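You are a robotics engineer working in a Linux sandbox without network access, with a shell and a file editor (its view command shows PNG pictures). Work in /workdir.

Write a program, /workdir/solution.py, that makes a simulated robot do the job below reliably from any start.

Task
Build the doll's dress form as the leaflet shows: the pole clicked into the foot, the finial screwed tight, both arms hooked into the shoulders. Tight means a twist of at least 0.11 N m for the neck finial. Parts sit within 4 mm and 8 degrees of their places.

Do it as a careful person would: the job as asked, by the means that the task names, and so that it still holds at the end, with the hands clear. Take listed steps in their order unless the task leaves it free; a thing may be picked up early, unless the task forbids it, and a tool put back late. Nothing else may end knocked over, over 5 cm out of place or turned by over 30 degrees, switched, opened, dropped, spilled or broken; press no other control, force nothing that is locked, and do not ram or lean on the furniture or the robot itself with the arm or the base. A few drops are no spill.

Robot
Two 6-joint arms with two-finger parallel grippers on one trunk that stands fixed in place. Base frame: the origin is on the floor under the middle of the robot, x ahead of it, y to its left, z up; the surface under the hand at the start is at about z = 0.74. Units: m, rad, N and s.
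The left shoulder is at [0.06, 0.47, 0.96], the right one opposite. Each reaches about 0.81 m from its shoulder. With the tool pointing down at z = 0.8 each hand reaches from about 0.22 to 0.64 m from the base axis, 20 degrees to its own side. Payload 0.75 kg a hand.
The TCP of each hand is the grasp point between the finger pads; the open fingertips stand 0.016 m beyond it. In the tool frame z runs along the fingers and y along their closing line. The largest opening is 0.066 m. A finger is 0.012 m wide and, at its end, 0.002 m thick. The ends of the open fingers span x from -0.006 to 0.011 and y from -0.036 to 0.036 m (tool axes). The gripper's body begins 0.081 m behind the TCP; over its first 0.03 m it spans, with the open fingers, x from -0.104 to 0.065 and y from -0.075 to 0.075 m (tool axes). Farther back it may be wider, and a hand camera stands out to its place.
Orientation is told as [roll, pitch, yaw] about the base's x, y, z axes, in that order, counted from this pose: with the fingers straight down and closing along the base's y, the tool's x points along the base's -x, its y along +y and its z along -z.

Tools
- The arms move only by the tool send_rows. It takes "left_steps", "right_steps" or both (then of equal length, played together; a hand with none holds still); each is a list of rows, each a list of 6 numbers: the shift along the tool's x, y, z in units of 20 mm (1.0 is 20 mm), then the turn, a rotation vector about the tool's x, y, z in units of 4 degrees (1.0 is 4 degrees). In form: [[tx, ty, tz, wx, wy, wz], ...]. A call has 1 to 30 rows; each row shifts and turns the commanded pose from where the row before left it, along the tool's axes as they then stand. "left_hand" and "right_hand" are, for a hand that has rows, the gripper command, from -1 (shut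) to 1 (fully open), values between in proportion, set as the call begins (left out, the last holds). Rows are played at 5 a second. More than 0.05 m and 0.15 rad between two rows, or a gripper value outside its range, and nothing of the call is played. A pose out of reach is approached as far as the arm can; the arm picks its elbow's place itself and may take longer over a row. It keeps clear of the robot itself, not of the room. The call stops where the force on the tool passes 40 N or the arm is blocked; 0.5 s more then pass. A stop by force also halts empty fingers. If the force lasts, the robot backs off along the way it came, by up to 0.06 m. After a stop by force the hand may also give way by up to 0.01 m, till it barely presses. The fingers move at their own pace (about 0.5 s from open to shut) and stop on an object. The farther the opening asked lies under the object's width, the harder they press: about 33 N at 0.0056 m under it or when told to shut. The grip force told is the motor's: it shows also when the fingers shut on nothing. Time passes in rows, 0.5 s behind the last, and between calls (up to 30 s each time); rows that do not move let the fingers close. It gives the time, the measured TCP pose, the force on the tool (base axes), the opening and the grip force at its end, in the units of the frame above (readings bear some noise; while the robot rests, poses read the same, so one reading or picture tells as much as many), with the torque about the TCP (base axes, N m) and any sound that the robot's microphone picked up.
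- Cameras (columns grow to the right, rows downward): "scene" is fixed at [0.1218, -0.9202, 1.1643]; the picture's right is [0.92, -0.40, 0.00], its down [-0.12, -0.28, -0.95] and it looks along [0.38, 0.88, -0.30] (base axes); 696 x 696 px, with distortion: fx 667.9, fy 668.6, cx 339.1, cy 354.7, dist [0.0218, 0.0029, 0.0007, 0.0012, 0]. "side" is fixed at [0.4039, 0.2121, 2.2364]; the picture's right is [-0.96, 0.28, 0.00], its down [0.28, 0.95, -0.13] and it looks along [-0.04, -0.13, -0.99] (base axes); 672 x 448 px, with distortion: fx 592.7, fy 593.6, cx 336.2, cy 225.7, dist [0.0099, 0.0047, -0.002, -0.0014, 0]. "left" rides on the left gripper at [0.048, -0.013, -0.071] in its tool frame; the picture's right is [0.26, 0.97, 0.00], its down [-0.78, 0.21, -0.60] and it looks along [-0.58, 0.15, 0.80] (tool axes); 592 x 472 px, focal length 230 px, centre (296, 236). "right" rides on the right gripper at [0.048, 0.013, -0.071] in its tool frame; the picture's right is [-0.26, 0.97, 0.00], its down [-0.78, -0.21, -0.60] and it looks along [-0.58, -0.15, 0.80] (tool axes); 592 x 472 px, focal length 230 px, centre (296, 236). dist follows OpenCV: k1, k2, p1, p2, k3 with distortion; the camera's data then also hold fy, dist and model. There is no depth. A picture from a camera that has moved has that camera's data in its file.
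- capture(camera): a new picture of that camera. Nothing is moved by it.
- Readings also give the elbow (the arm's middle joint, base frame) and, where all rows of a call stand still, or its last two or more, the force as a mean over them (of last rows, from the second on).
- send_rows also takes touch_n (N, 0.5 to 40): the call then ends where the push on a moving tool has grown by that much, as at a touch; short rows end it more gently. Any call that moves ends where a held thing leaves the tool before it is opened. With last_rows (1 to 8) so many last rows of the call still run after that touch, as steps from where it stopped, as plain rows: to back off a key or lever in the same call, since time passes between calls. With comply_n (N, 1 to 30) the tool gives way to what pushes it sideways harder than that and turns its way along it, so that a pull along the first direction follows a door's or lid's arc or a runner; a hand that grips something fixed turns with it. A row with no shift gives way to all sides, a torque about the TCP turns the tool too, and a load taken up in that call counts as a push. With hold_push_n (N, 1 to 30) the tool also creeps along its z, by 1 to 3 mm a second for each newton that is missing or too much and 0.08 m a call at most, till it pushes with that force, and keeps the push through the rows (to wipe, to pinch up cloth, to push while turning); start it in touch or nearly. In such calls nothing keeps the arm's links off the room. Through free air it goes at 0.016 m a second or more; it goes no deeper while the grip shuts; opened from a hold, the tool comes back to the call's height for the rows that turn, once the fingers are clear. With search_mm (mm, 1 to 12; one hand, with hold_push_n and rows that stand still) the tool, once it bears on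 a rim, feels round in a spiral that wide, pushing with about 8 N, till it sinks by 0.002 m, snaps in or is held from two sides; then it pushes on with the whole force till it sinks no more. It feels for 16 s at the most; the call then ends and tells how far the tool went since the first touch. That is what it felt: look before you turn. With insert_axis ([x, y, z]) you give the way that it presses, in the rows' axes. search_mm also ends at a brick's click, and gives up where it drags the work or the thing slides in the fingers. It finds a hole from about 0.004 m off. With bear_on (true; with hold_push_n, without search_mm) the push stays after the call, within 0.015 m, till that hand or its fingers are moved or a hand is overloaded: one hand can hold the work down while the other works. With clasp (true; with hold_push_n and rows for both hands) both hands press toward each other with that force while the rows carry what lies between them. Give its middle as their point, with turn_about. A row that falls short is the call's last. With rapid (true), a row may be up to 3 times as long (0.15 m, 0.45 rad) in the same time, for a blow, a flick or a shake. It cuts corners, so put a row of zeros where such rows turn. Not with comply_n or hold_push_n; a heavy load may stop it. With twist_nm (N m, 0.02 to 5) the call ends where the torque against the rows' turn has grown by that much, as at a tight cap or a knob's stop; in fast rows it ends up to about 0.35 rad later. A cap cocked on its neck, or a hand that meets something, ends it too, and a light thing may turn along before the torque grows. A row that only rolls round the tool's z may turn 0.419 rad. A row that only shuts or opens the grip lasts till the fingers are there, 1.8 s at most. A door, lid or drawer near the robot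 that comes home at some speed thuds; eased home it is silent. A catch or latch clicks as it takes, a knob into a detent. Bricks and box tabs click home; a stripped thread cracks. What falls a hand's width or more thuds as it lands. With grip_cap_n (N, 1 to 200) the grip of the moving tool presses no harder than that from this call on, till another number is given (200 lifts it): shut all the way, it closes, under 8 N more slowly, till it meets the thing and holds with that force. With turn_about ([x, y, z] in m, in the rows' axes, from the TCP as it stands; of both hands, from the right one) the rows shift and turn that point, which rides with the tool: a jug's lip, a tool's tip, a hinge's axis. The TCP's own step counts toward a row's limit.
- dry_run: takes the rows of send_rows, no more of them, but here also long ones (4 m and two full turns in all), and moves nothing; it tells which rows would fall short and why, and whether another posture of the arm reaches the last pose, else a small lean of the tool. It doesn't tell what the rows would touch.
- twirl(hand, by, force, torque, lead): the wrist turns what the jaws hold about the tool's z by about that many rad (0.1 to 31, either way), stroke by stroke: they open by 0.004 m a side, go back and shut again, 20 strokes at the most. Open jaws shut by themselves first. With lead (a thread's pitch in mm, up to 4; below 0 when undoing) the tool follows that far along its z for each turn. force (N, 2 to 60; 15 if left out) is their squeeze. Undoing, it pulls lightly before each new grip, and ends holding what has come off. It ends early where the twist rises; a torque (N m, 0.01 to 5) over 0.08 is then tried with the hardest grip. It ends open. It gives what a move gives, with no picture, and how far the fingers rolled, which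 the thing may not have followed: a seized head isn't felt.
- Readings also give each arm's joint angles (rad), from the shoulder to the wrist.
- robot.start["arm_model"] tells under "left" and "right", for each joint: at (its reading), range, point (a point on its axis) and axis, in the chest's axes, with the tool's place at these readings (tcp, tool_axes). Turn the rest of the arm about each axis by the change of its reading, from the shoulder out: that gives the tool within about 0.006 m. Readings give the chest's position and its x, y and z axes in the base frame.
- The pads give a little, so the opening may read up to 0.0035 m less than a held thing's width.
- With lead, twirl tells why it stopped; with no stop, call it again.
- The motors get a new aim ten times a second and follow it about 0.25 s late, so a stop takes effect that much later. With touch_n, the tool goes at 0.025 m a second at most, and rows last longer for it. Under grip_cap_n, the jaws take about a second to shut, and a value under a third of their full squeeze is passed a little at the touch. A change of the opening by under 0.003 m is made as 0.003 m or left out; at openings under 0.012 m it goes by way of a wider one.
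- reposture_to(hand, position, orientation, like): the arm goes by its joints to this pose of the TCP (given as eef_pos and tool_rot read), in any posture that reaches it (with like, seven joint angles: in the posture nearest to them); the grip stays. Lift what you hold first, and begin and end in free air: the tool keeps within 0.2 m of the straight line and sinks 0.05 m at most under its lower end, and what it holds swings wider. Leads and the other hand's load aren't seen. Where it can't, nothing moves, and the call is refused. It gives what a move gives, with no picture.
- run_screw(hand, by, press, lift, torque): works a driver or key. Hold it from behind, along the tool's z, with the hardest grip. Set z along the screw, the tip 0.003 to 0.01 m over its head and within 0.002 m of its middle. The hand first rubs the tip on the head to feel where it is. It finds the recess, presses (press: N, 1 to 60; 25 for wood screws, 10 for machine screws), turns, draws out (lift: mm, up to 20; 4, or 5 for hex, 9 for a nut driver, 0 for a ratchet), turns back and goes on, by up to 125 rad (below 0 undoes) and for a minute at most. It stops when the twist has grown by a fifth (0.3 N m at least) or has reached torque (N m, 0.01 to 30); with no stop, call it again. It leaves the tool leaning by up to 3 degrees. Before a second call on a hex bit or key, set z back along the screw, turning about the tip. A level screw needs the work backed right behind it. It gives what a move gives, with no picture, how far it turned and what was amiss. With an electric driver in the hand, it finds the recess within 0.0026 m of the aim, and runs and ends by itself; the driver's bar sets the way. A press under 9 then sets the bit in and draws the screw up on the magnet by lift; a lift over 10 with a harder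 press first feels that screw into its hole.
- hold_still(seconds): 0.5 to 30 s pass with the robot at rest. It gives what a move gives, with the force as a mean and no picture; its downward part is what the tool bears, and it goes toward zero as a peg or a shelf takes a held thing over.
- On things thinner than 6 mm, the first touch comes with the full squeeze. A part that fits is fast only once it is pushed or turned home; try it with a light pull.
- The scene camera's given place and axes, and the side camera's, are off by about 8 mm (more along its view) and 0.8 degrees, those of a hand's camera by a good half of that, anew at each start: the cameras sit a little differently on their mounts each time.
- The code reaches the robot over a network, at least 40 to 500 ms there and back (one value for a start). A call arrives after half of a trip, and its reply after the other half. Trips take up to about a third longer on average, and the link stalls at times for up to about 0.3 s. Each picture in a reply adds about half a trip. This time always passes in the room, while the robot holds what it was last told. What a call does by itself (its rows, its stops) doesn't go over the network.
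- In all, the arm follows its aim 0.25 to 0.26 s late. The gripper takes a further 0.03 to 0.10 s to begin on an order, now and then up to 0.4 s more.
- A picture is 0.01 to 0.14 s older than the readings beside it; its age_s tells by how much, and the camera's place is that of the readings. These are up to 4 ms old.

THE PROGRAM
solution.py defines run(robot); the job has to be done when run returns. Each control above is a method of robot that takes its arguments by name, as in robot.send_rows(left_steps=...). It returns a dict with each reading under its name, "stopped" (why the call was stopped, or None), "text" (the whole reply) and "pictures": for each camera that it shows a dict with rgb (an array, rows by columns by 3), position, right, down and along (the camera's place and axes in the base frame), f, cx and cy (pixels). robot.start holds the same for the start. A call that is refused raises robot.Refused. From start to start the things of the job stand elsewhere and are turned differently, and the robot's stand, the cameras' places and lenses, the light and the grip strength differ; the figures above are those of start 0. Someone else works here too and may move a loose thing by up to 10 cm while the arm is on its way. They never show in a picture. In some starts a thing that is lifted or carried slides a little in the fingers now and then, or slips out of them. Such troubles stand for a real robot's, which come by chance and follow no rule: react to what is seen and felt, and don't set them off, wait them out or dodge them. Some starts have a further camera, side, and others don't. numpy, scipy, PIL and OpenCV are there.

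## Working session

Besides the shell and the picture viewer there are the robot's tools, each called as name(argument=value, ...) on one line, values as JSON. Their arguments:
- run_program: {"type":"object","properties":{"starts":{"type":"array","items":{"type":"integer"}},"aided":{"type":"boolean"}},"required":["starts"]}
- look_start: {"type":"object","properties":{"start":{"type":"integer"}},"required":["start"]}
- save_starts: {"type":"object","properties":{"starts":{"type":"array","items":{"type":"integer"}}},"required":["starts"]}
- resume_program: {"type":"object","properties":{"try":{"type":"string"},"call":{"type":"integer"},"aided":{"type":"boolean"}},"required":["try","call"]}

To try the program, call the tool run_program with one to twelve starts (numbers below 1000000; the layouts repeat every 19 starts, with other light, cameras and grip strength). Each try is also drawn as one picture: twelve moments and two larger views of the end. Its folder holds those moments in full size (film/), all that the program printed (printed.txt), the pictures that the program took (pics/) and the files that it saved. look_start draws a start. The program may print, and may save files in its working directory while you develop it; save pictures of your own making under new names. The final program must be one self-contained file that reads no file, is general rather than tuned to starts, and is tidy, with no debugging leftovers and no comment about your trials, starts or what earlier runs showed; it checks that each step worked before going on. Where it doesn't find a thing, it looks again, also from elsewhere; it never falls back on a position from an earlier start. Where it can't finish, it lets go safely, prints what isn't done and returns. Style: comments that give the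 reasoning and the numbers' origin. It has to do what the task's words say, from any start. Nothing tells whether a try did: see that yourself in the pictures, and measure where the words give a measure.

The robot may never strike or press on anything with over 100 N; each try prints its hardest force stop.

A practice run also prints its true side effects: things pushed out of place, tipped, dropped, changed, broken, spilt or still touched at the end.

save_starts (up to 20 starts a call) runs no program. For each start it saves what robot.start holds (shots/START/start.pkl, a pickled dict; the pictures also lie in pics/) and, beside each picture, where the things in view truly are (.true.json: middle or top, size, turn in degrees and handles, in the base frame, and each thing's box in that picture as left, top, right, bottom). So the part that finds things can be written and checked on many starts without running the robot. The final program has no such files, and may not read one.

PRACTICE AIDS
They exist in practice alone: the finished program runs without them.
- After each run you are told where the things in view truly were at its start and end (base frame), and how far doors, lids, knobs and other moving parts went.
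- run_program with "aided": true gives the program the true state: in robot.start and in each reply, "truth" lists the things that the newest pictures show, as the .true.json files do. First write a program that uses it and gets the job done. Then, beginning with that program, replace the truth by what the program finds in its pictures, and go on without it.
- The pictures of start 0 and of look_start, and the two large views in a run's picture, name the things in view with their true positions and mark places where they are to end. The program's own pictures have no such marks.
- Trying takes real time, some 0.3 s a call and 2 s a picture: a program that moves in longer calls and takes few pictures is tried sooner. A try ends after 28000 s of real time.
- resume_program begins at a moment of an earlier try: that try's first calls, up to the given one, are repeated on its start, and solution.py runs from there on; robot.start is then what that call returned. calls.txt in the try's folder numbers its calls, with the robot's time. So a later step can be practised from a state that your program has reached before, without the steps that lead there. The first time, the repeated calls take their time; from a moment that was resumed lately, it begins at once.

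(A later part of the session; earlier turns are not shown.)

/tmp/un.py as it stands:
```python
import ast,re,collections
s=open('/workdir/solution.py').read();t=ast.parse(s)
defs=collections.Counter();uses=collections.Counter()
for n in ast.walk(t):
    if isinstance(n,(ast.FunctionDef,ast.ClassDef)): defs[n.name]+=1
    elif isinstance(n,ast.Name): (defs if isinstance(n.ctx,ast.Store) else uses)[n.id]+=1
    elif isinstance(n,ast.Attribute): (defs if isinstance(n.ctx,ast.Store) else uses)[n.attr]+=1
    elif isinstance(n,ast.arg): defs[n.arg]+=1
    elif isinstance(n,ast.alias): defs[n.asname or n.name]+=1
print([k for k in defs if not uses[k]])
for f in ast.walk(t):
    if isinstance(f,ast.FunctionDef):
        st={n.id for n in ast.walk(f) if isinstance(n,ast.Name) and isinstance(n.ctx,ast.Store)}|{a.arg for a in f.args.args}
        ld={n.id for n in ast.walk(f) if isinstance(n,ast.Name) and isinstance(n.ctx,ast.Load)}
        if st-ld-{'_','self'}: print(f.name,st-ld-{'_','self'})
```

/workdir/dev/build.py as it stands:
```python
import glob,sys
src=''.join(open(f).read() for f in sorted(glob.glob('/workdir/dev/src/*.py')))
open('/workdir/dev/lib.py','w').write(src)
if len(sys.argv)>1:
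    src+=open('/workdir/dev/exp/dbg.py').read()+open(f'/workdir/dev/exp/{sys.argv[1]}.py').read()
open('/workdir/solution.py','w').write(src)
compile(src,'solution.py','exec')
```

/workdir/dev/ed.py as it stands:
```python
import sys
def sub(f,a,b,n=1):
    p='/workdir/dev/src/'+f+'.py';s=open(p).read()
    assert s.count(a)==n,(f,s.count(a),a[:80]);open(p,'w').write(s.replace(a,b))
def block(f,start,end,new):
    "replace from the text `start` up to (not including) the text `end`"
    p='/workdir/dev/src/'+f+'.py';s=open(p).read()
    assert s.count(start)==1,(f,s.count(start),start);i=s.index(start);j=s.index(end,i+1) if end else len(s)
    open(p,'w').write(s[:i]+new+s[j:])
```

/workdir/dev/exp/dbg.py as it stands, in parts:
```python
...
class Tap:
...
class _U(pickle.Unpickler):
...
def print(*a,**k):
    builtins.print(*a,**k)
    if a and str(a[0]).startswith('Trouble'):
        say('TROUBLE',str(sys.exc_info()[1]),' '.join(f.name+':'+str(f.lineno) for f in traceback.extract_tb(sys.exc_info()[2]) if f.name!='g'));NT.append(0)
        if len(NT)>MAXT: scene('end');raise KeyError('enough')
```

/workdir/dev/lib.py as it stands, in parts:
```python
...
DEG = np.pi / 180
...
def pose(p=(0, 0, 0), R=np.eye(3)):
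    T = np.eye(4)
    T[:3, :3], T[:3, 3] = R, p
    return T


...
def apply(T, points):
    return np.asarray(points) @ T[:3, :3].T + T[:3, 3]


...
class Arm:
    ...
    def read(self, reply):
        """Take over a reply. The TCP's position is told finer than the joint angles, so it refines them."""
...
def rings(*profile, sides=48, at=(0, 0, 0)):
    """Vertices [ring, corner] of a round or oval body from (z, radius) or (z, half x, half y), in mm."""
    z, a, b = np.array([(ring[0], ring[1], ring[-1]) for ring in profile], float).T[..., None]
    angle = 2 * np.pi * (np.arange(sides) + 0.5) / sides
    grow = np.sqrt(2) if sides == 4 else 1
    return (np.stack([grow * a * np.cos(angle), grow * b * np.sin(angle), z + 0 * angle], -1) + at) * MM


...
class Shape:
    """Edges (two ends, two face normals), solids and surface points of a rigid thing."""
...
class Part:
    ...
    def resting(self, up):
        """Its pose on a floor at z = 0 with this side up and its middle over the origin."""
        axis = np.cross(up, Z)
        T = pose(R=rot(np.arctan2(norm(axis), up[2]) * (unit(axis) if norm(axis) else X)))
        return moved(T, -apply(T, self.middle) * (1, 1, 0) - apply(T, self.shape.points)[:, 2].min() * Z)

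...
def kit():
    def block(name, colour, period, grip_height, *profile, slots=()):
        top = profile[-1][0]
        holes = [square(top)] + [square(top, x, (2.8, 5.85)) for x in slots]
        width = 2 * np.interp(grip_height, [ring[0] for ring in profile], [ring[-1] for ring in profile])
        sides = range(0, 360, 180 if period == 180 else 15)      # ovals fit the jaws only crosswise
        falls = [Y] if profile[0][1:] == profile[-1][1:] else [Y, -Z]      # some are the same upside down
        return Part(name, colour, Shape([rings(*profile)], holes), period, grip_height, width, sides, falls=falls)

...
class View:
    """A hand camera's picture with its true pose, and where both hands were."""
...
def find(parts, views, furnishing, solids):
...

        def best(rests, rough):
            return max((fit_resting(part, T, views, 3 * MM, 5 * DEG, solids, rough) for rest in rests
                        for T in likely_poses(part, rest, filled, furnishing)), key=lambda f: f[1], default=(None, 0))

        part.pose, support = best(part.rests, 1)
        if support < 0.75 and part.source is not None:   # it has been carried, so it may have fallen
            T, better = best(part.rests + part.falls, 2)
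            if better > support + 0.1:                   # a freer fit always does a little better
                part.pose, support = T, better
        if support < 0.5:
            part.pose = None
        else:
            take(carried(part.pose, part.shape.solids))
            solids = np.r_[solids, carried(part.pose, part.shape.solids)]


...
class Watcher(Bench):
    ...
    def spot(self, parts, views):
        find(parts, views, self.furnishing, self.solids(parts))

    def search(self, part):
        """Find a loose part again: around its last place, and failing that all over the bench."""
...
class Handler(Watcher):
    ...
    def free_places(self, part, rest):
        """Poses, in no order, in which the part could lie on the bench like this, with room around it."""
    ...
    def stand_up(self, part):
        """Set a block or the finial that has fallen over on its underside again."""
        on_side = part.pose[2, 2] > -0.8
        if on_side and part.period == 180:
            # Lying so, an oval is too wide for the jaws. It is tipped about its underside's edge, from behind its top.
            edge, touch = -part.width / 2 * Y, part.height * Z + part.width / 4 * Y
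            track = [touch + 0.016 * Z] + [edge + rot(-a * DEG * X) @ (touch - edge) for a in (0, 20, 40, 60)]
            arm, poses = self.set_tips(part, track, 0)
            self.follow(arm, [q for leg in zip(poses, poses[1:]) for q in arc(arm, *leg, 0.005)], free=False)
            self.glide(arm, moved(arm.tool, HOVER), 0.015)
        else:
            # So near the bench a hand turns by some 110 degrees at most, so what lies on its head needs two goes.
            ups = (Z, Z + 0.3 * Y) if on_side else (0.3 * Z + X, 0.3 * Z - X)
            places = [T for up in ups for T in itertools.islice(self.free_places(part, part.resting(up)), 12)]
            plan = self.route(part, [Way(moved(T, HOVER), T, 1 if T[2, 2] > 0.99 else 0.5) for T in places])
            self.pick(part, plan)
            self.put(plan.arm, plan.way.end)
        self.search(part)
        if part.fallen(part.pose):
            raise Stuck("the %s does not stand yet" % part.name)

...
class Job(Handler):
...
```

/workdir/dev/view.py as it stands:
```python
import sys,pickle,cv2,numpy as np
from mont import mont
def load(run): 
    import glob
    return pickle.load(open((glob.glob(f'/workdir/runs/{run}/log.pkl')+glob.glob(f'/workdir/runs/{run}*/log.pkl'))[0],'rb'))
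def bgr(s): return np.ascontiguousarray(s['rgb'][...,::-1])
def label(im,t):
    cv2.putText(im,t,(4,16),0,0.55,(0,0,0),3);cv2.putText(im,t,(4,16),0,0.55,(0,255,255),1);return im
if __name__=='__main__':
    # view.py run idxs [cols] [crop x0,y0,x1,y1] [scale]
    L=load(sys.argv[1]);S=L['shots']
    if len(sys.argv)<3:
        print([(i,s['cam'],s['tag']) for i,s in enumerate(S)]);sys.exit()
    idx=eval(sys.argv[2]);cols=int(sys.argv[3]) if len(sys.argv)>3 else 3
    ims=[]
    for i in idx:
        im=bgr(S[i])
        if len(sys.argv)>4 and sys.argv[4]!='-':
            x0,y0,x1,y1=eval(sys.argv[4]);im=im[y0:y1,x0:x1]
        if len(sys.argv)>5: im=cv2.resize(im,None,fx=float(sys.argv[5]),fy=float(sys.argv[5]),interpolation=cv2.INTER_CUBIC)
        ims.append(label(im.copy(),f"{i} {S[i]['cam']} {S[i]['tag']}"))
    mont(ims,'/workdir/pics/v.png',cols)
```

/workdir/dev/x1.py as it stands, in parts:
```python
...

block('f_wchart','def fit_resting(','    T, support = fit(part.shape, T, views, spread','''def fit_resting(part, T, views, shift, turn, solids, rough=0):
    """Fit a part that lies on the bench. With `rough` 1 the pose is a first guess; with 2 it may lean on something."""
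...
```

```bash
cd /workdir/dev; cat exp/dbg.py; echo; echo -----; cat t29.py; echo ----; cat exp/r2.py; echo; echo ----; cat exp/full.py; echo; for d in ../runs/05[3-9]*; do echo == $d; ls $d | tr '\n' ' '; echo; grep -n -i -E "fallen|stand|found|spot|support" $d/dbg.txt | head -12; done
```

```text
# ---- dev only
import pickle,os,sys,time,traceback,copy
np.set_printoptions(precision=1,suppress=True,linewidth=200)
class Tap:
    def __init__(s,robot): s.r=robot;s.start=robot.start;s.Refused=robot.Refused;s.n=0;s.calls=[];s.truth=robot.start.get('truth');s.t=0;s.tag='';s.pic=None;s.moves=[];s.shots=[];s.fits=[]
    def __getattr__(s,k):
        if k.startswith('_'): raise AttributeError(k)
        def f(**a):
            s.n+=1;r=getattr(s.r,k)(**a)
            if r.get('truth'): s.truth=r['truth']
            if k=='capture': s.pic=r['pictures'][a['camera']]
            s.t=r.get('time_s',s.t)
            if r.get('stopped'): say('STOPPED',r['stopped'])
            for l in r.get('text','').split('\n'):
                if not l.startswith(('left_','right_','chest','time_s','left joints','right joints','stop','the commanded')) and l.strip() and k not in('capture','dry_run'): say(l[:300])
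            s.calls.append((k,a,{x:y if x!='pictures' else {c:{u:v for u,v in p.items() if u!='rgb'} for c,p in y.items()} for x,y in r.items() if x!='truth'}));return r
        return f
TAP=None
_follow,_look,_fit=Body.follow,Body.look,fit
def follow(s,arm,path,**k):
    q0=arm.q.copy();d,f=arm.droop.copy(),0;ok=_follow(s,arm,path,**k)
    TAP.moves.append(dict(n=TAP.n,arm=arm.name,q0=q0,q=arm.q.copy(),goal=path[-1]-arm.bias,droop=d,friction=f,force=arm.force,k=k,rows=len(path),gap=arm.gap,tag=TAP.tag,e=offset(arm.fk(path[-1]),arm.tool)));return ok
def look(s,arm,*a,**k):
    n=len(s.calibration.sights);v=_look(s,arm,*a,**k);v.i=len(TAP.shots)
    TAP.shots.append(dict(TAP.pic,cam=arm.name,tag=TAP.tag,T=v.camera,grid=len(s.calibration.sights)>n,q={a.name:a.q.copy() for a in s.arms},tool={a.name:a.tool for a in s.arms},gap={a.name:a.gap for a in s.arms},mount=arm.mount,truth=TAP.truth,n=TAP.n));return v
def fit(shape,T,views,spread,pivot=np.zeros(3),held_by=None,solids=NO_SOLIDS,**k):
    out=_fit(shape,T,views,spread,pivot,held_by,solids,**k)
    if not QUIET and sys._getframe(2).f_code.co_name!='find': TAP.fits.append(dict(n=TAP.n,tag=TAP.tag,support=out[1],step=offset(T,out[0]),T=out[0],T0=T,spread=spread,pivot=pivot,held=held_by and held_by.name,shape=getattr(shape,'name','form'),views=[(getattr(v,'i',-1),edge_points(shape,v.tools[held_by]@out[0] if held_by else out[0],v,solids,pivot)[0].astype(np.float32)) for v in views]))
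    return out
QUIET=False
Body.follow,Body.look=follow,look
def scene(tag='',cam='scene'):
    TAP.capture(camera=cam);TAP.shots.append(dict(TAP.pic,cam=cam,tag=tag,truth=TAP.truth,n=TAP.n))
def save(s):
    pickle.dump(dict(moves=TAP.moves,shots=TAP.shots,fits=TAP.fits,start=TAP.start,calls=TAP.calls,x=s.calibration.x,arms={a.name:dict(bias=a.bias,mount=a.mount) for a in s.arms}),open('log.pkl','wb'))
class _P(pickle.Pickler):
    def persistent_id(s,o):
        if isinstance(o,type) and o.__name__ in('Arm','Part','Shape','Calibration','View','Furnishing'): return o.__name__
        if o is TAP: return 'TAP'
    def reducer_override(s,o):
        if type(o).__name__ in('Arm','Part','Shape','Calibration','View','Furnishing'):
            import copyreg
            return copyreg._reconstructor,(type(o),object,None),o.__dict__
        return NotImplemented
class _U(pickle.Unpickler):
    def persistent_load(s,k): return TAP if k=='TAP' else globals()[k]
def keep(s,name,**extra):
    d=dict(s.__dict__);d.pop('survey',0);d['look_on']=None;d['reply']={k:v for k,v in s.reply.items() if k not in('pictures','truth')}
    with open(f'ck_{name}.pkl','wb') as f: _P(f).dump((d,extra,{k:v for k,v in TAP.start.items() if k!='pictures'},TAP.n,TAP.truth))
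    say('CK',name)
def begin(robot,cls,path=None):
    global TAP
    TAP=Tap(robot)
    if path is None: b=cls(TAP);extra={}
    else:
        import glob
        d,extra,TAP.start,TAP.n,TAP.truth=_U(open(glob.glob('/workdir/runs/%s*/ck_%s.pkl'%path if '_' not in path[0] else '/workdir/runs/%s/ck_%s.pkl'%path)[0],'rb')).load()
        b=cls.__new__(cls);b.__dict__.update(d)
        for p,new in zip(b.parts,kit()): new.pose,new.seat,new.source=p.pose,getattr(p,'seat',None),getattr(p,'source',None);p.__dict__.update(new.__dict__)
    b.__dict__.update(extra.pop('_set',{}))
    for p in b.parts: p.shape.name=p.name
    return b,extra
NAMES={'foot':'dress form foot','pole':'square pole','sleeve':'pole sleeve','hip':'hip block','lower disc':'waist disc','upper disc':'waist disc','waist':'waist block','chest':'chest block','shoulder':'shoulder block','neck':'neck block','finial':'neck finial','first arm':'padded arm','second arm':'padded arm'}
def things(truth=None):
    truth=truth or TAP.truth;d={}
    for x in (truth['things'] if isinstance(truth,dict) else truth): d.setdefault(x['name'],[]).append(x)
    return d
def tr(name): return ' '.join('%s y%.0f t%.0f'%(x['centre'],x['yaw'],x['tilt']) for x in things().get(NAMES[name],[]))
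def from_truth(b,only=None):
    D=things()
    for p in b.parts:
        if only and p not in only: continue
        x=D[NAMES[p.name]][-1 if p.name in('upper disc','second arm') else 0];c=np.array(x['centre'])
        if p.name=='pole': p.pose=pose(c-[.129,0,0],rot([0,np.pi/2,0]))
        elif 'arm' in p.name: p.pose=pose(c+[-.0575,-.0125,-.001],rot([0,88*DEG,0])@rot(np.pi/2*Z))
        else: p.pose=pose(c-[0,0,x['size'][2]/2],rot(x['yaw']*DEG*Z))
def err(arm,T): return np.round(offset(T,arm.tool)*1e3,1)
def show(T): return '%s r%s'%((T[:3,3]*1e3).round(1),(rotvec(T)/DEG).round(1))

def say(*a):
    t=' '.join(map(str,a));open('dbg.txt','a').write('[%d %.0f] %s\n'%(TAP.n,TAP.t,t))
def spy(cls,name,after=None,before=None):
    f=getattr(cls,name)
    @functools.wraps(f)
    def g(s,*a,**k):
        if before: before(s,*a,**k)
        r=f(s,*a,**k)
        if after: after(s,r,*a,**k)
        return r
    setattr(cls,name,g)
def rel(b,arm):
    p=arm.held;T=inv(b.place(p.seat))@arm.tool@p.pose
    return '%s r%s'%((apply(T,p.end)-p.end)*1e3,rotvec(T)/DEG)
def instrument():
    def tag(n):
        def f(s,p): TAP.tag=p.name;say('==',n,p.name)
        return f
    def done(n):
        def f(s,r,p):
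            s.doubted=None;keep(s,n+'_'+p.name.split()[0]);say('done',TAP.truth and tr(p.name),'| foot',TAP.truth and tr('foot'),show(s.foot.pose))
        return f
    for n in('stand_pole','click_pole','thread','cap','tighten','hook'): spy(Job,n,done(n),tag(n))
    spy(Job,'prepare',lambda s,r,p,w:say('plan',r.arm.name,'w %.2f'%r.worth,'tilt %.0f'%(np.arccos(-r.grasp[2,2])/DEG),'az %.0f %.0f'%(heading((p.pose@r.grasp)[:3,2])/DEG,heading((r.way.entry@r.grasp)[:3,2])/DEG),'drop %.0f'%((r.way.end-s.place(r.way.seat))[2,3]*1e3)))
    spy(Job,'pull_clear',None,lambda s,p:say('pull',p.name,show(p.pose),TAP.truth and tr(p.name)))
    spy(Job,'put',None,lambda s,a,T:say('put',a.held.name,show(T)))
    spy(Job,'pick',lambda s,r,p,a:say('picked gap %.1f'%(a.arm.gap*1e3),'from %.0f'%(a.gap*1e3)))
    spy(Job,'compare',lambda s,r,a,*x:say('compare',rel(s,a),'sup',np.round([f['support']*100 for f in TAP.fits[-6:]]),'F',a.force))
    spy(Job,'trim',lambda s,r,a,*x,**k:a.held and say('trim',r,rel(s,a)))
    spy(Job,'leave',None,lambda s,a,*x:say('leave',rel(s,a),'F',a.force))
    spy(Job,'seated',lambda s,r,p,*x:say('seated',p.name,r,'%.2f'%TAP.fits[-1]['support'],TAP.fits[-1]['step']*1e3))
    spy(Job,'press',lambda s,r,a,f,p:say('press',f[2],a.force,s.sounds))
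    spy(Job,'roll',lambda s,r,a,x,*y,**k:(x>0 or a.gap>.05) and say('roll %.2f'%x,r,'q6 %.2f'%s.left.q[5],'tq',s.reply['left_torque'][2],'gap',s.left.gap))
    spy(Job,'turn_form',lambda s,r,*a:say('turned',show(s.foot.pose),TAP.truth and tr('shoulder'),TAP.truth and tr('foot')))
    spy(Job,'search',lambda s,r,p:say('search',p.name,show(p.pose),TAP.truth and tr(p.name)))
    spy(Job,'survey',lambda s,r:say('survey missing',[p.name for p in s.parts if p.pose is None],len(s.calibration.sights)))
NT=[];MAXT=4
def dev(robot,path=None,fix=None):
    instrument();b,_=begin(robot,Job,path)
    try:
        if path: b.survey=lambda:b.__dict__.pop('survey')
        if fix: fix(b)
        b.build();b.free_hands()
    except BaseException as e: say(traceback.format_exc(-3));print(repr(e))
    print('left:',len(b.steps_left()),[p.name for _,p in b.steps_left()[:1]]);save(b)

import builtins
def print(*a,**k):
    builtins.print(*a,**k)
    if a and str(a[0]).startswith('Trouble'):
        say('TROUBLE',str(sys.exc_info()[1]),' '.join(f.name+':'+str(f.lineno) for f in traceback.extract_tb(sys.exc_info()[2]) if f.name!='g'));NT.append(0)
        if len(NT)>MAXT: scene('end');raise KeyError('enough')

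-----
from view import *
ims=[]
for r,n in (('052_start0',-2),('052_start1',-2),('052_start4',-2),('052_start5',-2),('052_start6',-2),('052_start7',-2)):
    L=load(r);S=L['shots'];print(r,[(i,s['cam'][0]) for i,s in enumerate(S)][-14:])
    k=max(i for i,s in enumerate(S) if s['tag']=='drop')
    ims.append(label(bgr(S[k+4]).copy(),r))
mont(ims,'/workdir/pics/v.png',3)
----
# resume from the drop that is nearest in time, and stop once that part is built
import glob,re
def run(robot):
    t=robot.start['time_s'];q=np.array(robot.start['left_eef_pos']+robot.start['right_eef_pos']);C=[]
    for d in glob.glob('/workdir/runs/05[2-9]*/dbg.txt')+glob.glob('/workdir/runs/0[6-9]*/dbg.txt'):
        for m in re.finditer(r'\[(\d+) (\d+)\] CK (drop_\w+)',open(d).read()): C.append((abs(int(m[2])-t),d.split('/')[-2],m[3]))
    _,r,ck=min(C);builtins.print(r,ck)
    def fix(b):
        p=b.doubted;n=b.steps_left
        def left():
            if p in b.built: raise KeyError('built')
            return n()
        b.free_hands();b.take_stock()
        Job.steps_left0=Job.steps_left
        def left(s):
            if p in s.built and sys._getframe(1).f_code.co_name=='build': raise KeyError('built')
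            return Job.steps_left0(s)
        Job.steps_left=left
    spy(Job,'stand_up',None,lambda s,p:say('stand_up',p.name,show(p.pose),tr(p.name)))
    spy(Job,'route',lambda s,r,p,w:say('route',r.arm.name,'w %.2f'%r.worth,'tilts %.0f %.0f'%(np.arccos(-(p.pose@r.grasp)[2,2])/DEG,np.arccos(-(r.way.end@r.grasp)[2,2])/DEG),show(r.way.end)))
    dev(robot,(r,ck),fix)

----
def run(robot): dev(robot)

== ../runs/053_start0
calls.txt ck_thread_sleeve.pkl dbg.txt film film.png log.pkl pics printed.txt solution.py 
4:[95 217] stand_up sleeve [483.8  73.9 755. ] r[66.9 74.  77. ] [0.507, 0.076, 0.755] y98 t90
== ../runs/054_start1
calls.txt ck_thread_sleeve.pkl dbg.txt film film.png log.pkl pics printed.txt solution.py 
4:[95 193] stand_up sleeve [ 572.2 -185.3  753.9] r[79.7 50.4 56.6] [0.599, -0.193, 0.755] y-111 t90
== ../runs/055_start5
calls.txt ck_thread_sleeve.pkl dbg.txt film film.png log.pkl pics printed.txt solution.py 
4:[92 188] stand_up sleeve [ 465.  -347.7  756.9] r[72.2 62.6 62.8] [0.489, -0.348, 0.76] y80 t90
== ../runs/056_start6
calls.txt ck_thread_sleeve.pkl dbg.txt film film.png log.pkl pics printed.txt solution.py 
4:[96 197] stand_up sleeve [ 503.4 -214.2  759. ] r[41.2 81.2 96.2] [0.522, -0.204, 0.764] y-72 t103
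== ../runs/057_start7
calls.txt ck_thread_hip.pkl dbg.txt film film.png log.pkl pics printed.txt solution.py 
== ../runs/058_start4
calls.txt ck_thread_waist.pkl dbg.txt film film.png log.pkl pics printed.txt solution.py 
5:[274 600] stand_up waist [395.5 139.4 770.6] r[52.4 86.3 60. ] [0.411, 0.139, 0.77] y-80 t94
== ../runs/059_start0
calls.txt dbg.txt film film.png log.pkl pics printed.txt solution.py 
7:[49 114] stand_up hip tilt 178 [0.415, 0.555, 0.763] y-30 t180
12:[69 158] TROUBLE the hip does not stand yet
14:[78 176] stand_up hip tilt 94 [0.231, 0.008, 0.768] y-111 t95
16:[90 206] TROUBLE the hip does not stand yet
18:[99 225] stand_up hip tilt 94 [0.232, 0.015, 0.768] y-106 t95
20:[114 262] TROUBLE the hip does not stand yet
22:[123 282] stand_up hip tilt 95 [0.231, 0.02, 0.768] y-103 t95
24:[135 313] TROUBLE the hip does not stand yet
39:[206 534] stand_up neck tilt 179 [0.619, -0.503, 0.752] y-27 t180
42:[215 581] stand_up neck tilt 179 [0.619, -0.503, 0.752] y-27 t180
45:[224 627] stand_up neck tilt 179 [0.619, -0.503, 0.752] y-27 t180
48:[233 674] stand_up neck tilt 179 [0.619, -0.503, 0.752] y-27 t180
== ../runs/059_start1
calls.txt dbg.txt film film.png log.pkl pics printed.txt solution.py 
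16:[72 191] stand_up hip tilt 95 [0.308, -0.07, 0.768] y-10 t95
18:[90 234] TROUBLE the hip does not stand yet
21:[125 303] stand_up hip tilt 172 [0.305, -0.091, 0.774] y3 t41
27:[155 389] stand_up hip tilt 173 [0.305, -0.091, 0.774] y3 t41
30:[167 440] stand_up hip tilt 175 [0.305, -0.091, 0.774] y3 t41
```

```bash
cd /workdir/dev; cat view.py; echo ----; cat rp.py; echo ----; cat t25.py; echo; sed -n '/^class View/,/^def edge_points/p' src/f_vision.py; for d in ../runs/05[3-8]*; do echo == $d; head -8 $d/dbg.txt; done
```

```text
import sys,pickle,cv2,numpy as np
from mont import mont
def load(run): 
    import glob
    return pickle.load(open((glob.glob(f'/workdir/runs/{run}/log.pkl')+glob.glob(f'/workdir/runs/{run}*/log.pkl'))[0],'rb'))
def bgr(s): return np.ascontiguousarray(s['rgb'][...,::-1])
def label(im,t):
    cv2.putText(im,t,(4,16),0,0.55,(0,0,0),3);cv2.putText(im,t,(4,16),0,0.55,(0,255,255),1);return im
if __name__=='__main__':
    # view.py run idxs [cols] [crop x0,y0,x1,y1] [scale]
    L=load(sys.argv[1]);S=L['shots']
    if len(sys.argv)<3:
        print([(i,s['cam'],s['tag']) for i,s in enumerate(S)]);sys.exit()
    idx=eval(sys.argv[2]);cols=int(sys.argv[3]) if len(sys.argv)>3 else 3
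    ims=[]
    for i in idx:
        im=bgr(S[i])
        if len(sys.argv)>4 and sys.argv[4]!='-':
            x0,y0,x1,y1=eval(sys.argv[4]);im=im[y0:y1,x0:x1]
        if len(sys.argv)>5: im=cv2.resize(im,None,fx=float(sys.argv[5]),fy=float(sys.argv[5]),interpolation=cv2.INTER_CUBIC)
        ims.append(label(im.copy(),f"{i} {S[i]['cam']} {S[i]['tag']}"))
    mont(ims,'/workdir/pics/v.png',cols)
----
# replay the first survey of a logged run offline:  b,views,truth=replay('032_start11')
import sys
exec(open('/workdir/dev/lib.py').read());exec(open('/workdir/dev/exp/dbg.py').read())
from view import load,label,mont,bgr
QUIET=True
def say(*a): pass
def replay(run):
    global TAP
    L=pickle.load(open(f'/workdir/runs/{run}/log.pkl','rb'));st=L['start']
    class R:
        start=st;Refused=KeyError
        def reposture_to(s,**k): raise KeyError
    b=Job(R());TAP=Tap(R());A={a.name:a for a in b.arms}
    shots=[(a,st['pictures'][a.name],st) for a in b.arms];prev=st
    for a,p,_ in shots: b.calibration.locate(a,p)
    import glob;files=[f for f in sorted(glob.glob(f'/workdir/runs/{run}/pics/*.png'),key=lambda f:int(f.split('/')[-1].split('_')[0])) if '/000_' not in f]
    for n,(k,a,r) in enumerate(L['calls'][:28],1):
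        if k=='capture':
            c=a['camera'];p=dict(r['pictures'][c],rgb=cv2.imread(files.pop(0))[...,::-1].copy())
            shots.append((A[c],p,prev));b.calibration.locate(A[c],p)
        else: prev=r;b.hear(r)
    V=[]
    for a,p,then in shots:
        b.hear(then);v=View(p,b.calibration.locate(a,p),a,b.arms);v.raw=p['rgb'];V.append(v)
    b.furnishing=Furnishing(V)
    return b,V,things(st['truth'])
----
# local measure of pole end against socket, as a correction to what compare() believed
import sys,glob,pickle,types
exec(open('/workdir/dev/lib.py').read())
np.set_printoptions(precision=1,suppress=True,linewidth=200)
K={p.name:p for p in kit()};pole,foot=K['pole'],K['foot']
low=Shape([rings((0, 3.6), (3.5, 5), (45, 5), sides=4),rings((19, 11.8), (23, 11.8))])
low=low.above(-1);keep=low.edges[:,:2,2].min(1)<40*MM;low.edges,low.sharp=low.edges[keep],low.sharp[keep]
top=foot.shape.above(15*MM)
class A: mat_colour=None
def view(s,arms):
    for n,a in arms.items(): a.tool,a.gap=s['tool'][n],s['gap'][n]
    arms[s['cam']].mount=s['mount']
    return View(s,s['tool'][s['cam']]@s['mount'],arms[s['cam']],list(arms.values()))
def run(L,i):
    F=L['fits'];f0,f1,f2=F[i:i+3];arms={'left':A(),'right':A()};arm=arms[f1['held']]
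    if F[i+3:] and F[i+3]['shape']=='form' and F[i+3]['n']==f2['n'] and F[i+3]['support']>f2['support']: f2=F[i+3]
    V=[view(L['shots'][k],arms) for k,_ in f1['views']];own,far=V[0],V[1:]
    tool=L['shots'][f1['views'][-1][0]]['tool'][f1['held']]
    for v in far: v.camera=moved(v.camera,-f0['step'][:3])
    P=tool@f1['T'];T=f2['T'];sol=carried(P,pole.shape.solids);H=np.diag([.02,.02,.3]);g=np.zeros(3);sup=[]
    for v in far:
        a,s1=fit(low,P,[v],[1.5*MM]*3+[STILL]*3);b,s2=fit(top,T,[v],[1.5*MM]*3+[STILL]*3,solids=sol)
        d=(b-T)[:3,3]-(a-P)[:3,3];u=unit(P[:3,3]-v.camera[:3,3]);Q=np.eye(3)-np.outer(u,u);H+=Q;g+=Q@d;sup+=[s1,s2]
    return np.linalg.solve(H,g)*1e3,np.array(sup)*100
for r in sys.argv[1:]:
  for d in sorted(glob.glob(f'/workdir/runs/{r}*')):
    L=pickle.load(open(d+'/log.pkl','rb'));F=L['fits']
    for i,f in enumerate(F[:-2]):
        if f['shape']=='pole' and f['held'] is None and F[i+1]['held'] and len(F[i+1]['views'])==3 and F[i+2]['shape']=='form':
            print(d[-12:],f['n'],*run(L,i))

class View:
    """A hand camera's picture with its true pose, and where both hands were."""

    def __init__(self, picture, camera, owner, arms):
        self.camera, self.f, self.centre = camera, picture["f"], np.array([picture["cx"], picture["cy"]])
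        self.rgb = cv2.GaussianBlur(picture["rgb"].astype(np.float32), (0, 0), 0.7)
        mat = mat_mask(picture["rgb"]) > 0
        if mat.mean() > 0.1 or owner.mat_colour is None:
            owner.mat_colour = np.median(log_colour(self.rgb[mat][::20]), 0) if mat.any() else np.zeros(3)
        self.mat_colour = owner.mat_colour
        self.tools = {arm: arm.tool for arm in arms}
        self.tools[owner] = camera @ inv(owner.mount)
        self.solids = np.concatenate([carried(self.tools[arm], hand_shape(round(arm.gap / MM)).solids[
            :6 if arm is owner else None]) for arm in arms])
        fingers = np.zeros(mat.shape, np.uint8)
        for T in finger_poses(owner.gap):
            uv = self.project(apply(self.tools[owner] @ T, FINGER))
            for i in range(len(uv) - 1):
                cv2.fillConvexPoly(fingers, cv2.convexHull(uv[i:i + 2].reshape(-1, 2).astype(np.int32)), 1)
        fingers[[0, -1]] = fingers[:, [0, -1]] = 1
        self.margin = cv2.distanceTransform(1 - fingers, cv2.DIST_L2, 3)     # pixels to a finger or the border

    def project(self, points):
        c = apply(inv(self.camera), points)
        return self.centre + self.f * c[..., :2] / np.maximum(c[..., 2:], 2 * MM)

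    def votes(self, points):
        """For each point, how likely (0 to 1) its pixel is of each of the COLOURS; all 0 where it doesn't show."""
        away = (log_colour(self.rgb[::2, ::2]) - self.mat_colour)[:, :, None] - SHADES
        odds = (1 + ((away / (0.045, 0.065, 0.35)) ** 2).sum(-1) / 4) ** -3 @ COLOUR_OF_SHADE
        odds *= (self.margin[::2, ::2, None] > 3) / (odds.sum(-1, keepdims=True) + 2e-3)
        u, v = np.clip(np.rint(self.project(points) / 2), 0, np.array(odds.shape[1::-1]) - 1).astype(int).T
        return odds.astype(np.float32)[v, u]

    def contrast(self, uv, normal, reach):
        """Edge strength across each point's edge, at half-pixel steps from -reach to reach."""
        across = np.arange(-reach - 0.5, reach + 0.6, 0.5)[:, None] * normal[:, None]
        strips = [sample(self.rgb, (uv + k * normal @ [[0, 1], [-1, 0]])[:, None] + across) for k in (-1.5, 0, 1.5)]
        mean = sum(strips) / 3
        step = np.linalg.norm(mean[:, 2:] - mean[:, :-2], axis=-1)
        slant = np.linalg.norm(strips[2] - strips[0], axis=-1)[:, 1:-1] / 3
        return step, np.maximum(step - slant, 0) / (0.02 * mean[:, 1:-1].mean(-1) + 2)


def edge_points(shape, T, view, solids, pivot):
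== ../runs/053_start0
[90 204] seated sleeve False 0.12 [ 0.1 -0.   0.   1.8  2.7  1.2]
[95 217] search sleeve [483.8  73.9 755. ] r[66.9 74.  77. ] [0.507, 0.076, 0.755] y98 t90
[95 217] == thread sleeve
[95 217] stand_up sleeve [483.8  73.9 755. ] r[66.9 74.  77. ] [0.507, 0.076, 0.755] y98 t90
[106 248] picked gap 27.5 from 48
[106 248] put sleeve [305.3 520.9 754.2] r[89.9  4.9  4.9]
[112 263] route left w 0.30 tilts 29 49 [557.7 576.5 743.4] r[ 10.2  17.3 118.2]
[119 277] picked gap 27.5 from 35
== ../runs/054_start1
[88 178] seated sleeve False 0.08 [ 0.2 -0.1  0.5 -0.2  1.9  1.1]
[95 193] search sleeve [ 572.2 -185.3  753.9] r[79.7 50.4 56.6] [0.599, -0.193, 0.755] y-111 t90
[95 193] == thread sleeve
[95 193] stand_up sleeve [ 572.2 -185.3  753.9] r[79.7 50.4 56.6] [0.599, -0.193, 0.755] y-111 t90
[103 239] picked gap 27.9 from 35
[103 239] put sleeve [ 366.  -134.7  759.2] r[84.7 36.  36. ]
[109 250] route right w 0.34 tilts 30 43 [ 438.8 -483.   743.4] r[15.8  6.8 46.1]
[118 266] picked gap 27.5 from 48
== ../runs/055_start5
[85 172] seated sleeve False 0.09 [ 0.8  0.2  0.5  0.  -1.8 -0.1]
[92 188] search sleeve [ 465.  -347.7  756.9] r[72.2 62.6 62.8] [0.489, -0.348, 0.76] y80 t90
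[92 188] == thread sleeve
[92 188] stand_up sleeve [ 465.  -347.7  756.9] r[72.2 62.6 62.8] [0.489, -0.348, 0.76] y80 t90
[92 188] route right w 0.16 tilts 9 63 [ 415.3 -480.8  743.4] r[16.7  0.8  5.4]
[98 200] picked gap 27.4 from 35
[98 200] put sleeve [ 415.3 -480.8  743.4] r[16.7  0.8  5.4]
[110 225] search sleeve [ 414.7 -482.5  738.7] r[ -0.   0. -38.] [0.414, -0.482, 0.765] y52 t180
== ../runs/056_start6
[89 182] seated sleeve False 0.08 [-0.1  0.1  0.1  0.8  0.7  0.5]
[96 197] search sleeve [ 503.4 -214.2  759. ] r[41.2 81.2 96.2] [0.522, -0.204, 0.764] y-72 t103
[96 197] == thread sleeve
[96 197] stand_up sleeve [ 503.4 -214.2  759. ] r[41.2 81.2 96.2] [0.522, -0.204, 0.764] y-72 t103
[96 197] route right w 0.19 tilts 5 63 [ 519.9 -510.1  743.4] r[16.2  5.1 34.9]
[105 214] picked gap 27.4 from 35
[105 214] put sleeve [ 519.9 -510.1  743.4] r[16.2  5.1 34.9]
[117 238] search sleeve [ 519.6 -512.6  740.4] r[ 0.   0.  -7.6] [0.515, -0.515, 0.765] y172 t180
== ../runs/057_start7
[122 245] seated sleeve True 0.86 [ 0.3 -0.1 -0.1 -5.1  2.7 -2.7]
[122 245] seated hip False 0.10 [  0.2   0.3  -0.9 -13.2  -0.9   1.6]
[129 260] search hip [525.7 357.2 748.2] r[ 14.6   4.1 155.3] [0.533, 0.357, 0.77] y-24 t11
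[129 260] == thread hip
[129 260] route left w 0.10 tilts 46 55 [341.6  46.1 820.9] r[-0.  -0.  89.2]
[129 260] plan left w 0.10 tilt 55 az -29 -91 drop 0
[137 280] picked gap 56.3 from 66
[143 292] compare [ -3.   -0.8 189.6] r[ 0.4 -0.5 -0.2] sup [96. 96. 97. 85. 93. 72.] F [-0.1 -0.2  0.8]
== ../runs/058_start4
[266 577] seated lower disc True 0.88 [-0.1 -0.5 -0.3  4.6 -4.8 -8.8]
[266 577] seated waist False 0.18 [-0.5 -0.3 -1.4 21.  -8.4  1.8]
[274 600] search waist [395.5 139.4 770.6] r[52.4 86.3 60. ] [0.411, 0.139, 0.77] y-80 t94
[274 600] == thread waist
[274 600] stand_up waist [395.5 139.4 770.6] r[52.4 86.3 60. ] [0.411, 0.139, 0.77] y-80 t94
[287 629] search waist [368.4 139.4 749.9] r[-6.7  6.6 86.1] [0.37, 0.139, 0.764] y-94 t8
[287 629] route left w 0.27 tilts 54 45 [343.3  48.9 887.5] r[-0.   0.  89.3]
[287 629] plan left w 0.27 tilt 45 az -93 -91 drop 12
```

```bash
cd /workdir/dev; cat > /tmp/e60.py <<'EOF'
from ed import *
sub('e_parts','''        falls = [Y] if profile[0][1:] == profile[-1][1:] else [Y, -Z]      # some are the same upside down
        return Part(name, colour, Shape([rings(*profile)], holes), period, grip_height, width, sides, falls=falls)''',
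'''        return Part(name, colour, Shape([rings(*profile)], holes), period, grip_height, width, sides, falls=[Y])''')
sub('j_hand','''        on_side = part.pose[2, 2] > -0.8
        if on_side and part.period == 180:''','''        if part.period == 180:''')
sub('j_hand','''            # So near the bench a hand turns by some 110 degrees at most, so what lies on its head needs two goes.
            ups = (Z, Z + 0.3 * Y) if on_side else (0.3 * Z + X, 0.3 * Z - X)
            places = [T for up in ups for T in itertools.islice(self.free_places(part, part.resting(up)), 12)]
''','''            # So near the bench a hand can hardly turn by a right angle, so the part may be set down leaning a little.
            places = [T for up in (Z, Z + 0.3 * Y) for T in itertools.islice(self.free_places(part, part.resting(up)), 12)]
''')
EOF
PYTHONPATH=. python3 /tmp/e60.py; python3 - <<'EOF'
import glob
src=''.join(open(f).read() for f in sorted(glob.glob('/workdir/dev/src/*.py')))
open('/workdir/dev/lib.py','w').write(src)
EOF
cat > t30.py <<'EOF'
# supports of the plain and the freer fit in the searches after a drop
import sys,glob,re
exec(open('/workdir/dev/lib.py').read());exec(open('/workdir/dev/exp/dbg.py').read())
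QUIET=True
def say(*a): pass
class R: start={};Refused=KeyError
TAP=Tap(R())
for run,name,ck in (('053_start0','sleeve','thread_sleeve'),('054_start1','sleeve','thread_sleeve'),('055_start5','sleeve','thread_sleeve'),('056_start6','sleeve','thread_sleeve'),('057_start7','hip','thread_hip'),('058_start4','waist','thread_waist')):
    d=f'/workdir/runs/{run}';L=pickle.load(open(d+'/log.pkl','rb'))
    n=int(re.search(r'\[(\d+) \d+\] search',open(d+'/dbg.txt').read())[1])
    D=_U(open(d+f'/ck_{ck}.pkl','rb')).load()[0];b=Job.__new__(Job);b.__dict__.update(D)
    for p,new in zip(b.parts,kit()): new.pose,new.seat,new.source=p.pose,p.seat,p.source;p.__dict__.update(new.__dict__)
    part=[p for p in b.parts if p.name==name][0];b.built.pop(part);A={a.name:a for a in b.arms};V=[]
    for s in [s for s in L['shots'] if s['n']<=n][-3:]:
        for k,a in A.items(): a._q=s['q'][k];a.__dict__.update(q=s['q'][k],gap=s['gap'][k]);a.__dict__['tool']=s['tool'][k]
        V.append(View(s,s['T'],A[s['cam']],b.arms))
    fr=fit_resting;log=[]
    def fit_resting(p,T,v,sh,tu,so,rough=0):
        r=fr(p,T,v,sh,tu,so,rough);log.append((rough,round(r[1],2),int(np.arccos(r[0][2,2])/DEG),(apply(r[0],p.middle)[:2]*1e3).round().tolist()));return r
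    b.spot([part],V);fit_resting=fr
    print(run,name,[sorted([l for l in log if l[0]==k],key=lambda l:-l[1])[:3] for k in (1,2)])
EOF
time python3 t30.py
```

```text
053_start0 sleeve [[(1, 0.33, 0, [289.0, 332.0]), (1, 0.24, 0, [383.0, 218.0]), (1, 0.22, 0, [397.0, 339.0])], [(2, 0.8, 88, [510.0, 76.0]), (2, 0.74, 90, [510.0, 76.0]), (2, 0.72, 88, [510.0, 76.0])]]
054_start1 sleeve [[(1, 0.17, 0, [601.0, -203.0]), (1, 0.15, 0, [567.0, -189.0])], [(2, 0.95, 89, [596.0, -194.0]), (2, 0.89, 90, [596.0, -194.0]), (2, 0.28, 10, [579.0, -192.0])]]
055_start5 sleeve [[(1, 0.44, 0, [512.0, 268.0]), (1, 0.23, 0, [471.0, -326.0]), (1, 0.23, 0, [512.0, 139.0])], [(2, 0.95, 89, [490.0, -352.0]), (2, 0.89, 85, [489.0, -350.0]), (2, 0.44, 0, [512.0, 268.0])]]
056_start6 sleeve [[(1, 0.23, 0, [525.0, -197.0])], [(2, 0.83, 77, [524.0, -201.0]), (2, 0.81, 102, [524.0, -201.0]), (2, 0.26, 92, [532.0, -197.0])]]
057_start7 hip [[(1, 0.43, 0, [533.0, 359.0]), (1, 0.2, 0, [515.0, 362.0]), (1, 0.07, 0, [554.0, 345.0])], [(2, 0.88, 10, [530.0, 357.0]), (2, 0.35, 86, [530.0, 357.0]), (2, 0.34, 88, [532.0, 359.0])]]
058_start4 waist [[(1, 0.21, 0, [405.0, 142.0]), (1, 0.2, 0, [538.0, 205.0]), (1, 0.12, 0, [427.0, 124.0])], [(2, 0.84, 94, [409.0, 142.0]), (2, 0.84, 85, [409.0, 142.0]), (2, 0.49, 92, [468.0, 316.0])]]
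real	0m8.110s
user	0m11.625s
sys	0m0.419s
```

```bash
cd /workdir/dev; cat > /tmp/e61.py <<'EOF'
from ed import *
sub('f_wchart','''            if better > support + 0.1:                   # a freer fit always does a little better
''','''            if better > max(0.7, support + 0.1):         # a freer fit always does a little better, even a wrong one
''')
sub('j_hand','''            places = [T for up in (Z, Z + 0.3 * Y) for T in itertools.islice(self.free_places(part, part.resting(up)), 12)]
''','''            rests = part.resting(Z), part.resting(Z + 0.3 * Y)
            places = [T for rest in rests for T in itertools.islice(self.free_places(part, rest), 12)]
''')
EOF
PYTHONPATH=. python3 /tmp/e61.py; python3 build.py; awk 'length>120' src/*.py; python3 /tmp/un.py; time python3 fake.py 0 11 13 2>&1 | tail -30; python3 t30.py | cut -c1-60
```

```text
['run', '_']
start 0 calls 484 sim 946 cpu 35 left [] foot [340.  70.]
r.18/80/180>90 r.37/60/80>90 PUT l.14/55/110>-90 l.10/30/-90>-90d36 l.25/45/-90>-90d12 l.41/35/-115>-90 l.48/10/-90>-90 l.47/5/-90>-90 r.41/35/90>90 r.40/45/75>105 r.21/75/-153>90 r.22/75/-153>90
start 11 calls 496 sim 990 cpu 13 left [] foot [340.  70.]
r.12/80/180>90 r.24/60/47>105 PUT l.15/55/-5>-90 l.09/35/-107>-90d36 l.36/50/-90>-90 PULL l.20/0/0>0d12 l.47/10/-90>-90 l.46/5/-90>-90 r.35/35/-6>30 r.38/30/75>75 r.22/75/-153>90 r.22/80/-141>90
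start 13 calls 469 sim 916 cpu 9 left [] foot [360.  70.]
r.02/85/180>90 r.33/60/45>90 l.31/55/-90>-90 l.25/50/-98>-90d12 l.39/50/-90>-90 l.40/35/-91>-90 l.23/25/-90>-90 l.28/5/-93>-90 r.32/30/43>45 r.30/30/30>60 r.18/80/-141>90 r.18/85/-116>90
053_start0 sleeve [[(1, 0.33, 0, [289.0, 332.0]), (1, 0.24, 
054_start1 sleeve [[(1, 0.17, 0, [601.0, -203.0]), (1, 0.15,
055_start5 sleeve [[(1, 0.44, 0, [512.0, 268.0]), (1, 0.23, 
056_start6 sleeve [[(1, 0.23, 0, [525.0, -197.0])], [(2, 0.8
057_start7 hip [[(1, 0.43, 0, [533.0, 359.0]), (1, 0.2, 0, [
058_start4 waist [[(1, 0.21, 0, [405.0, 142.0]), (1, 0.2, 0,
real	0m57.502s
user	0m57.442s
sys	0m0.127s
```

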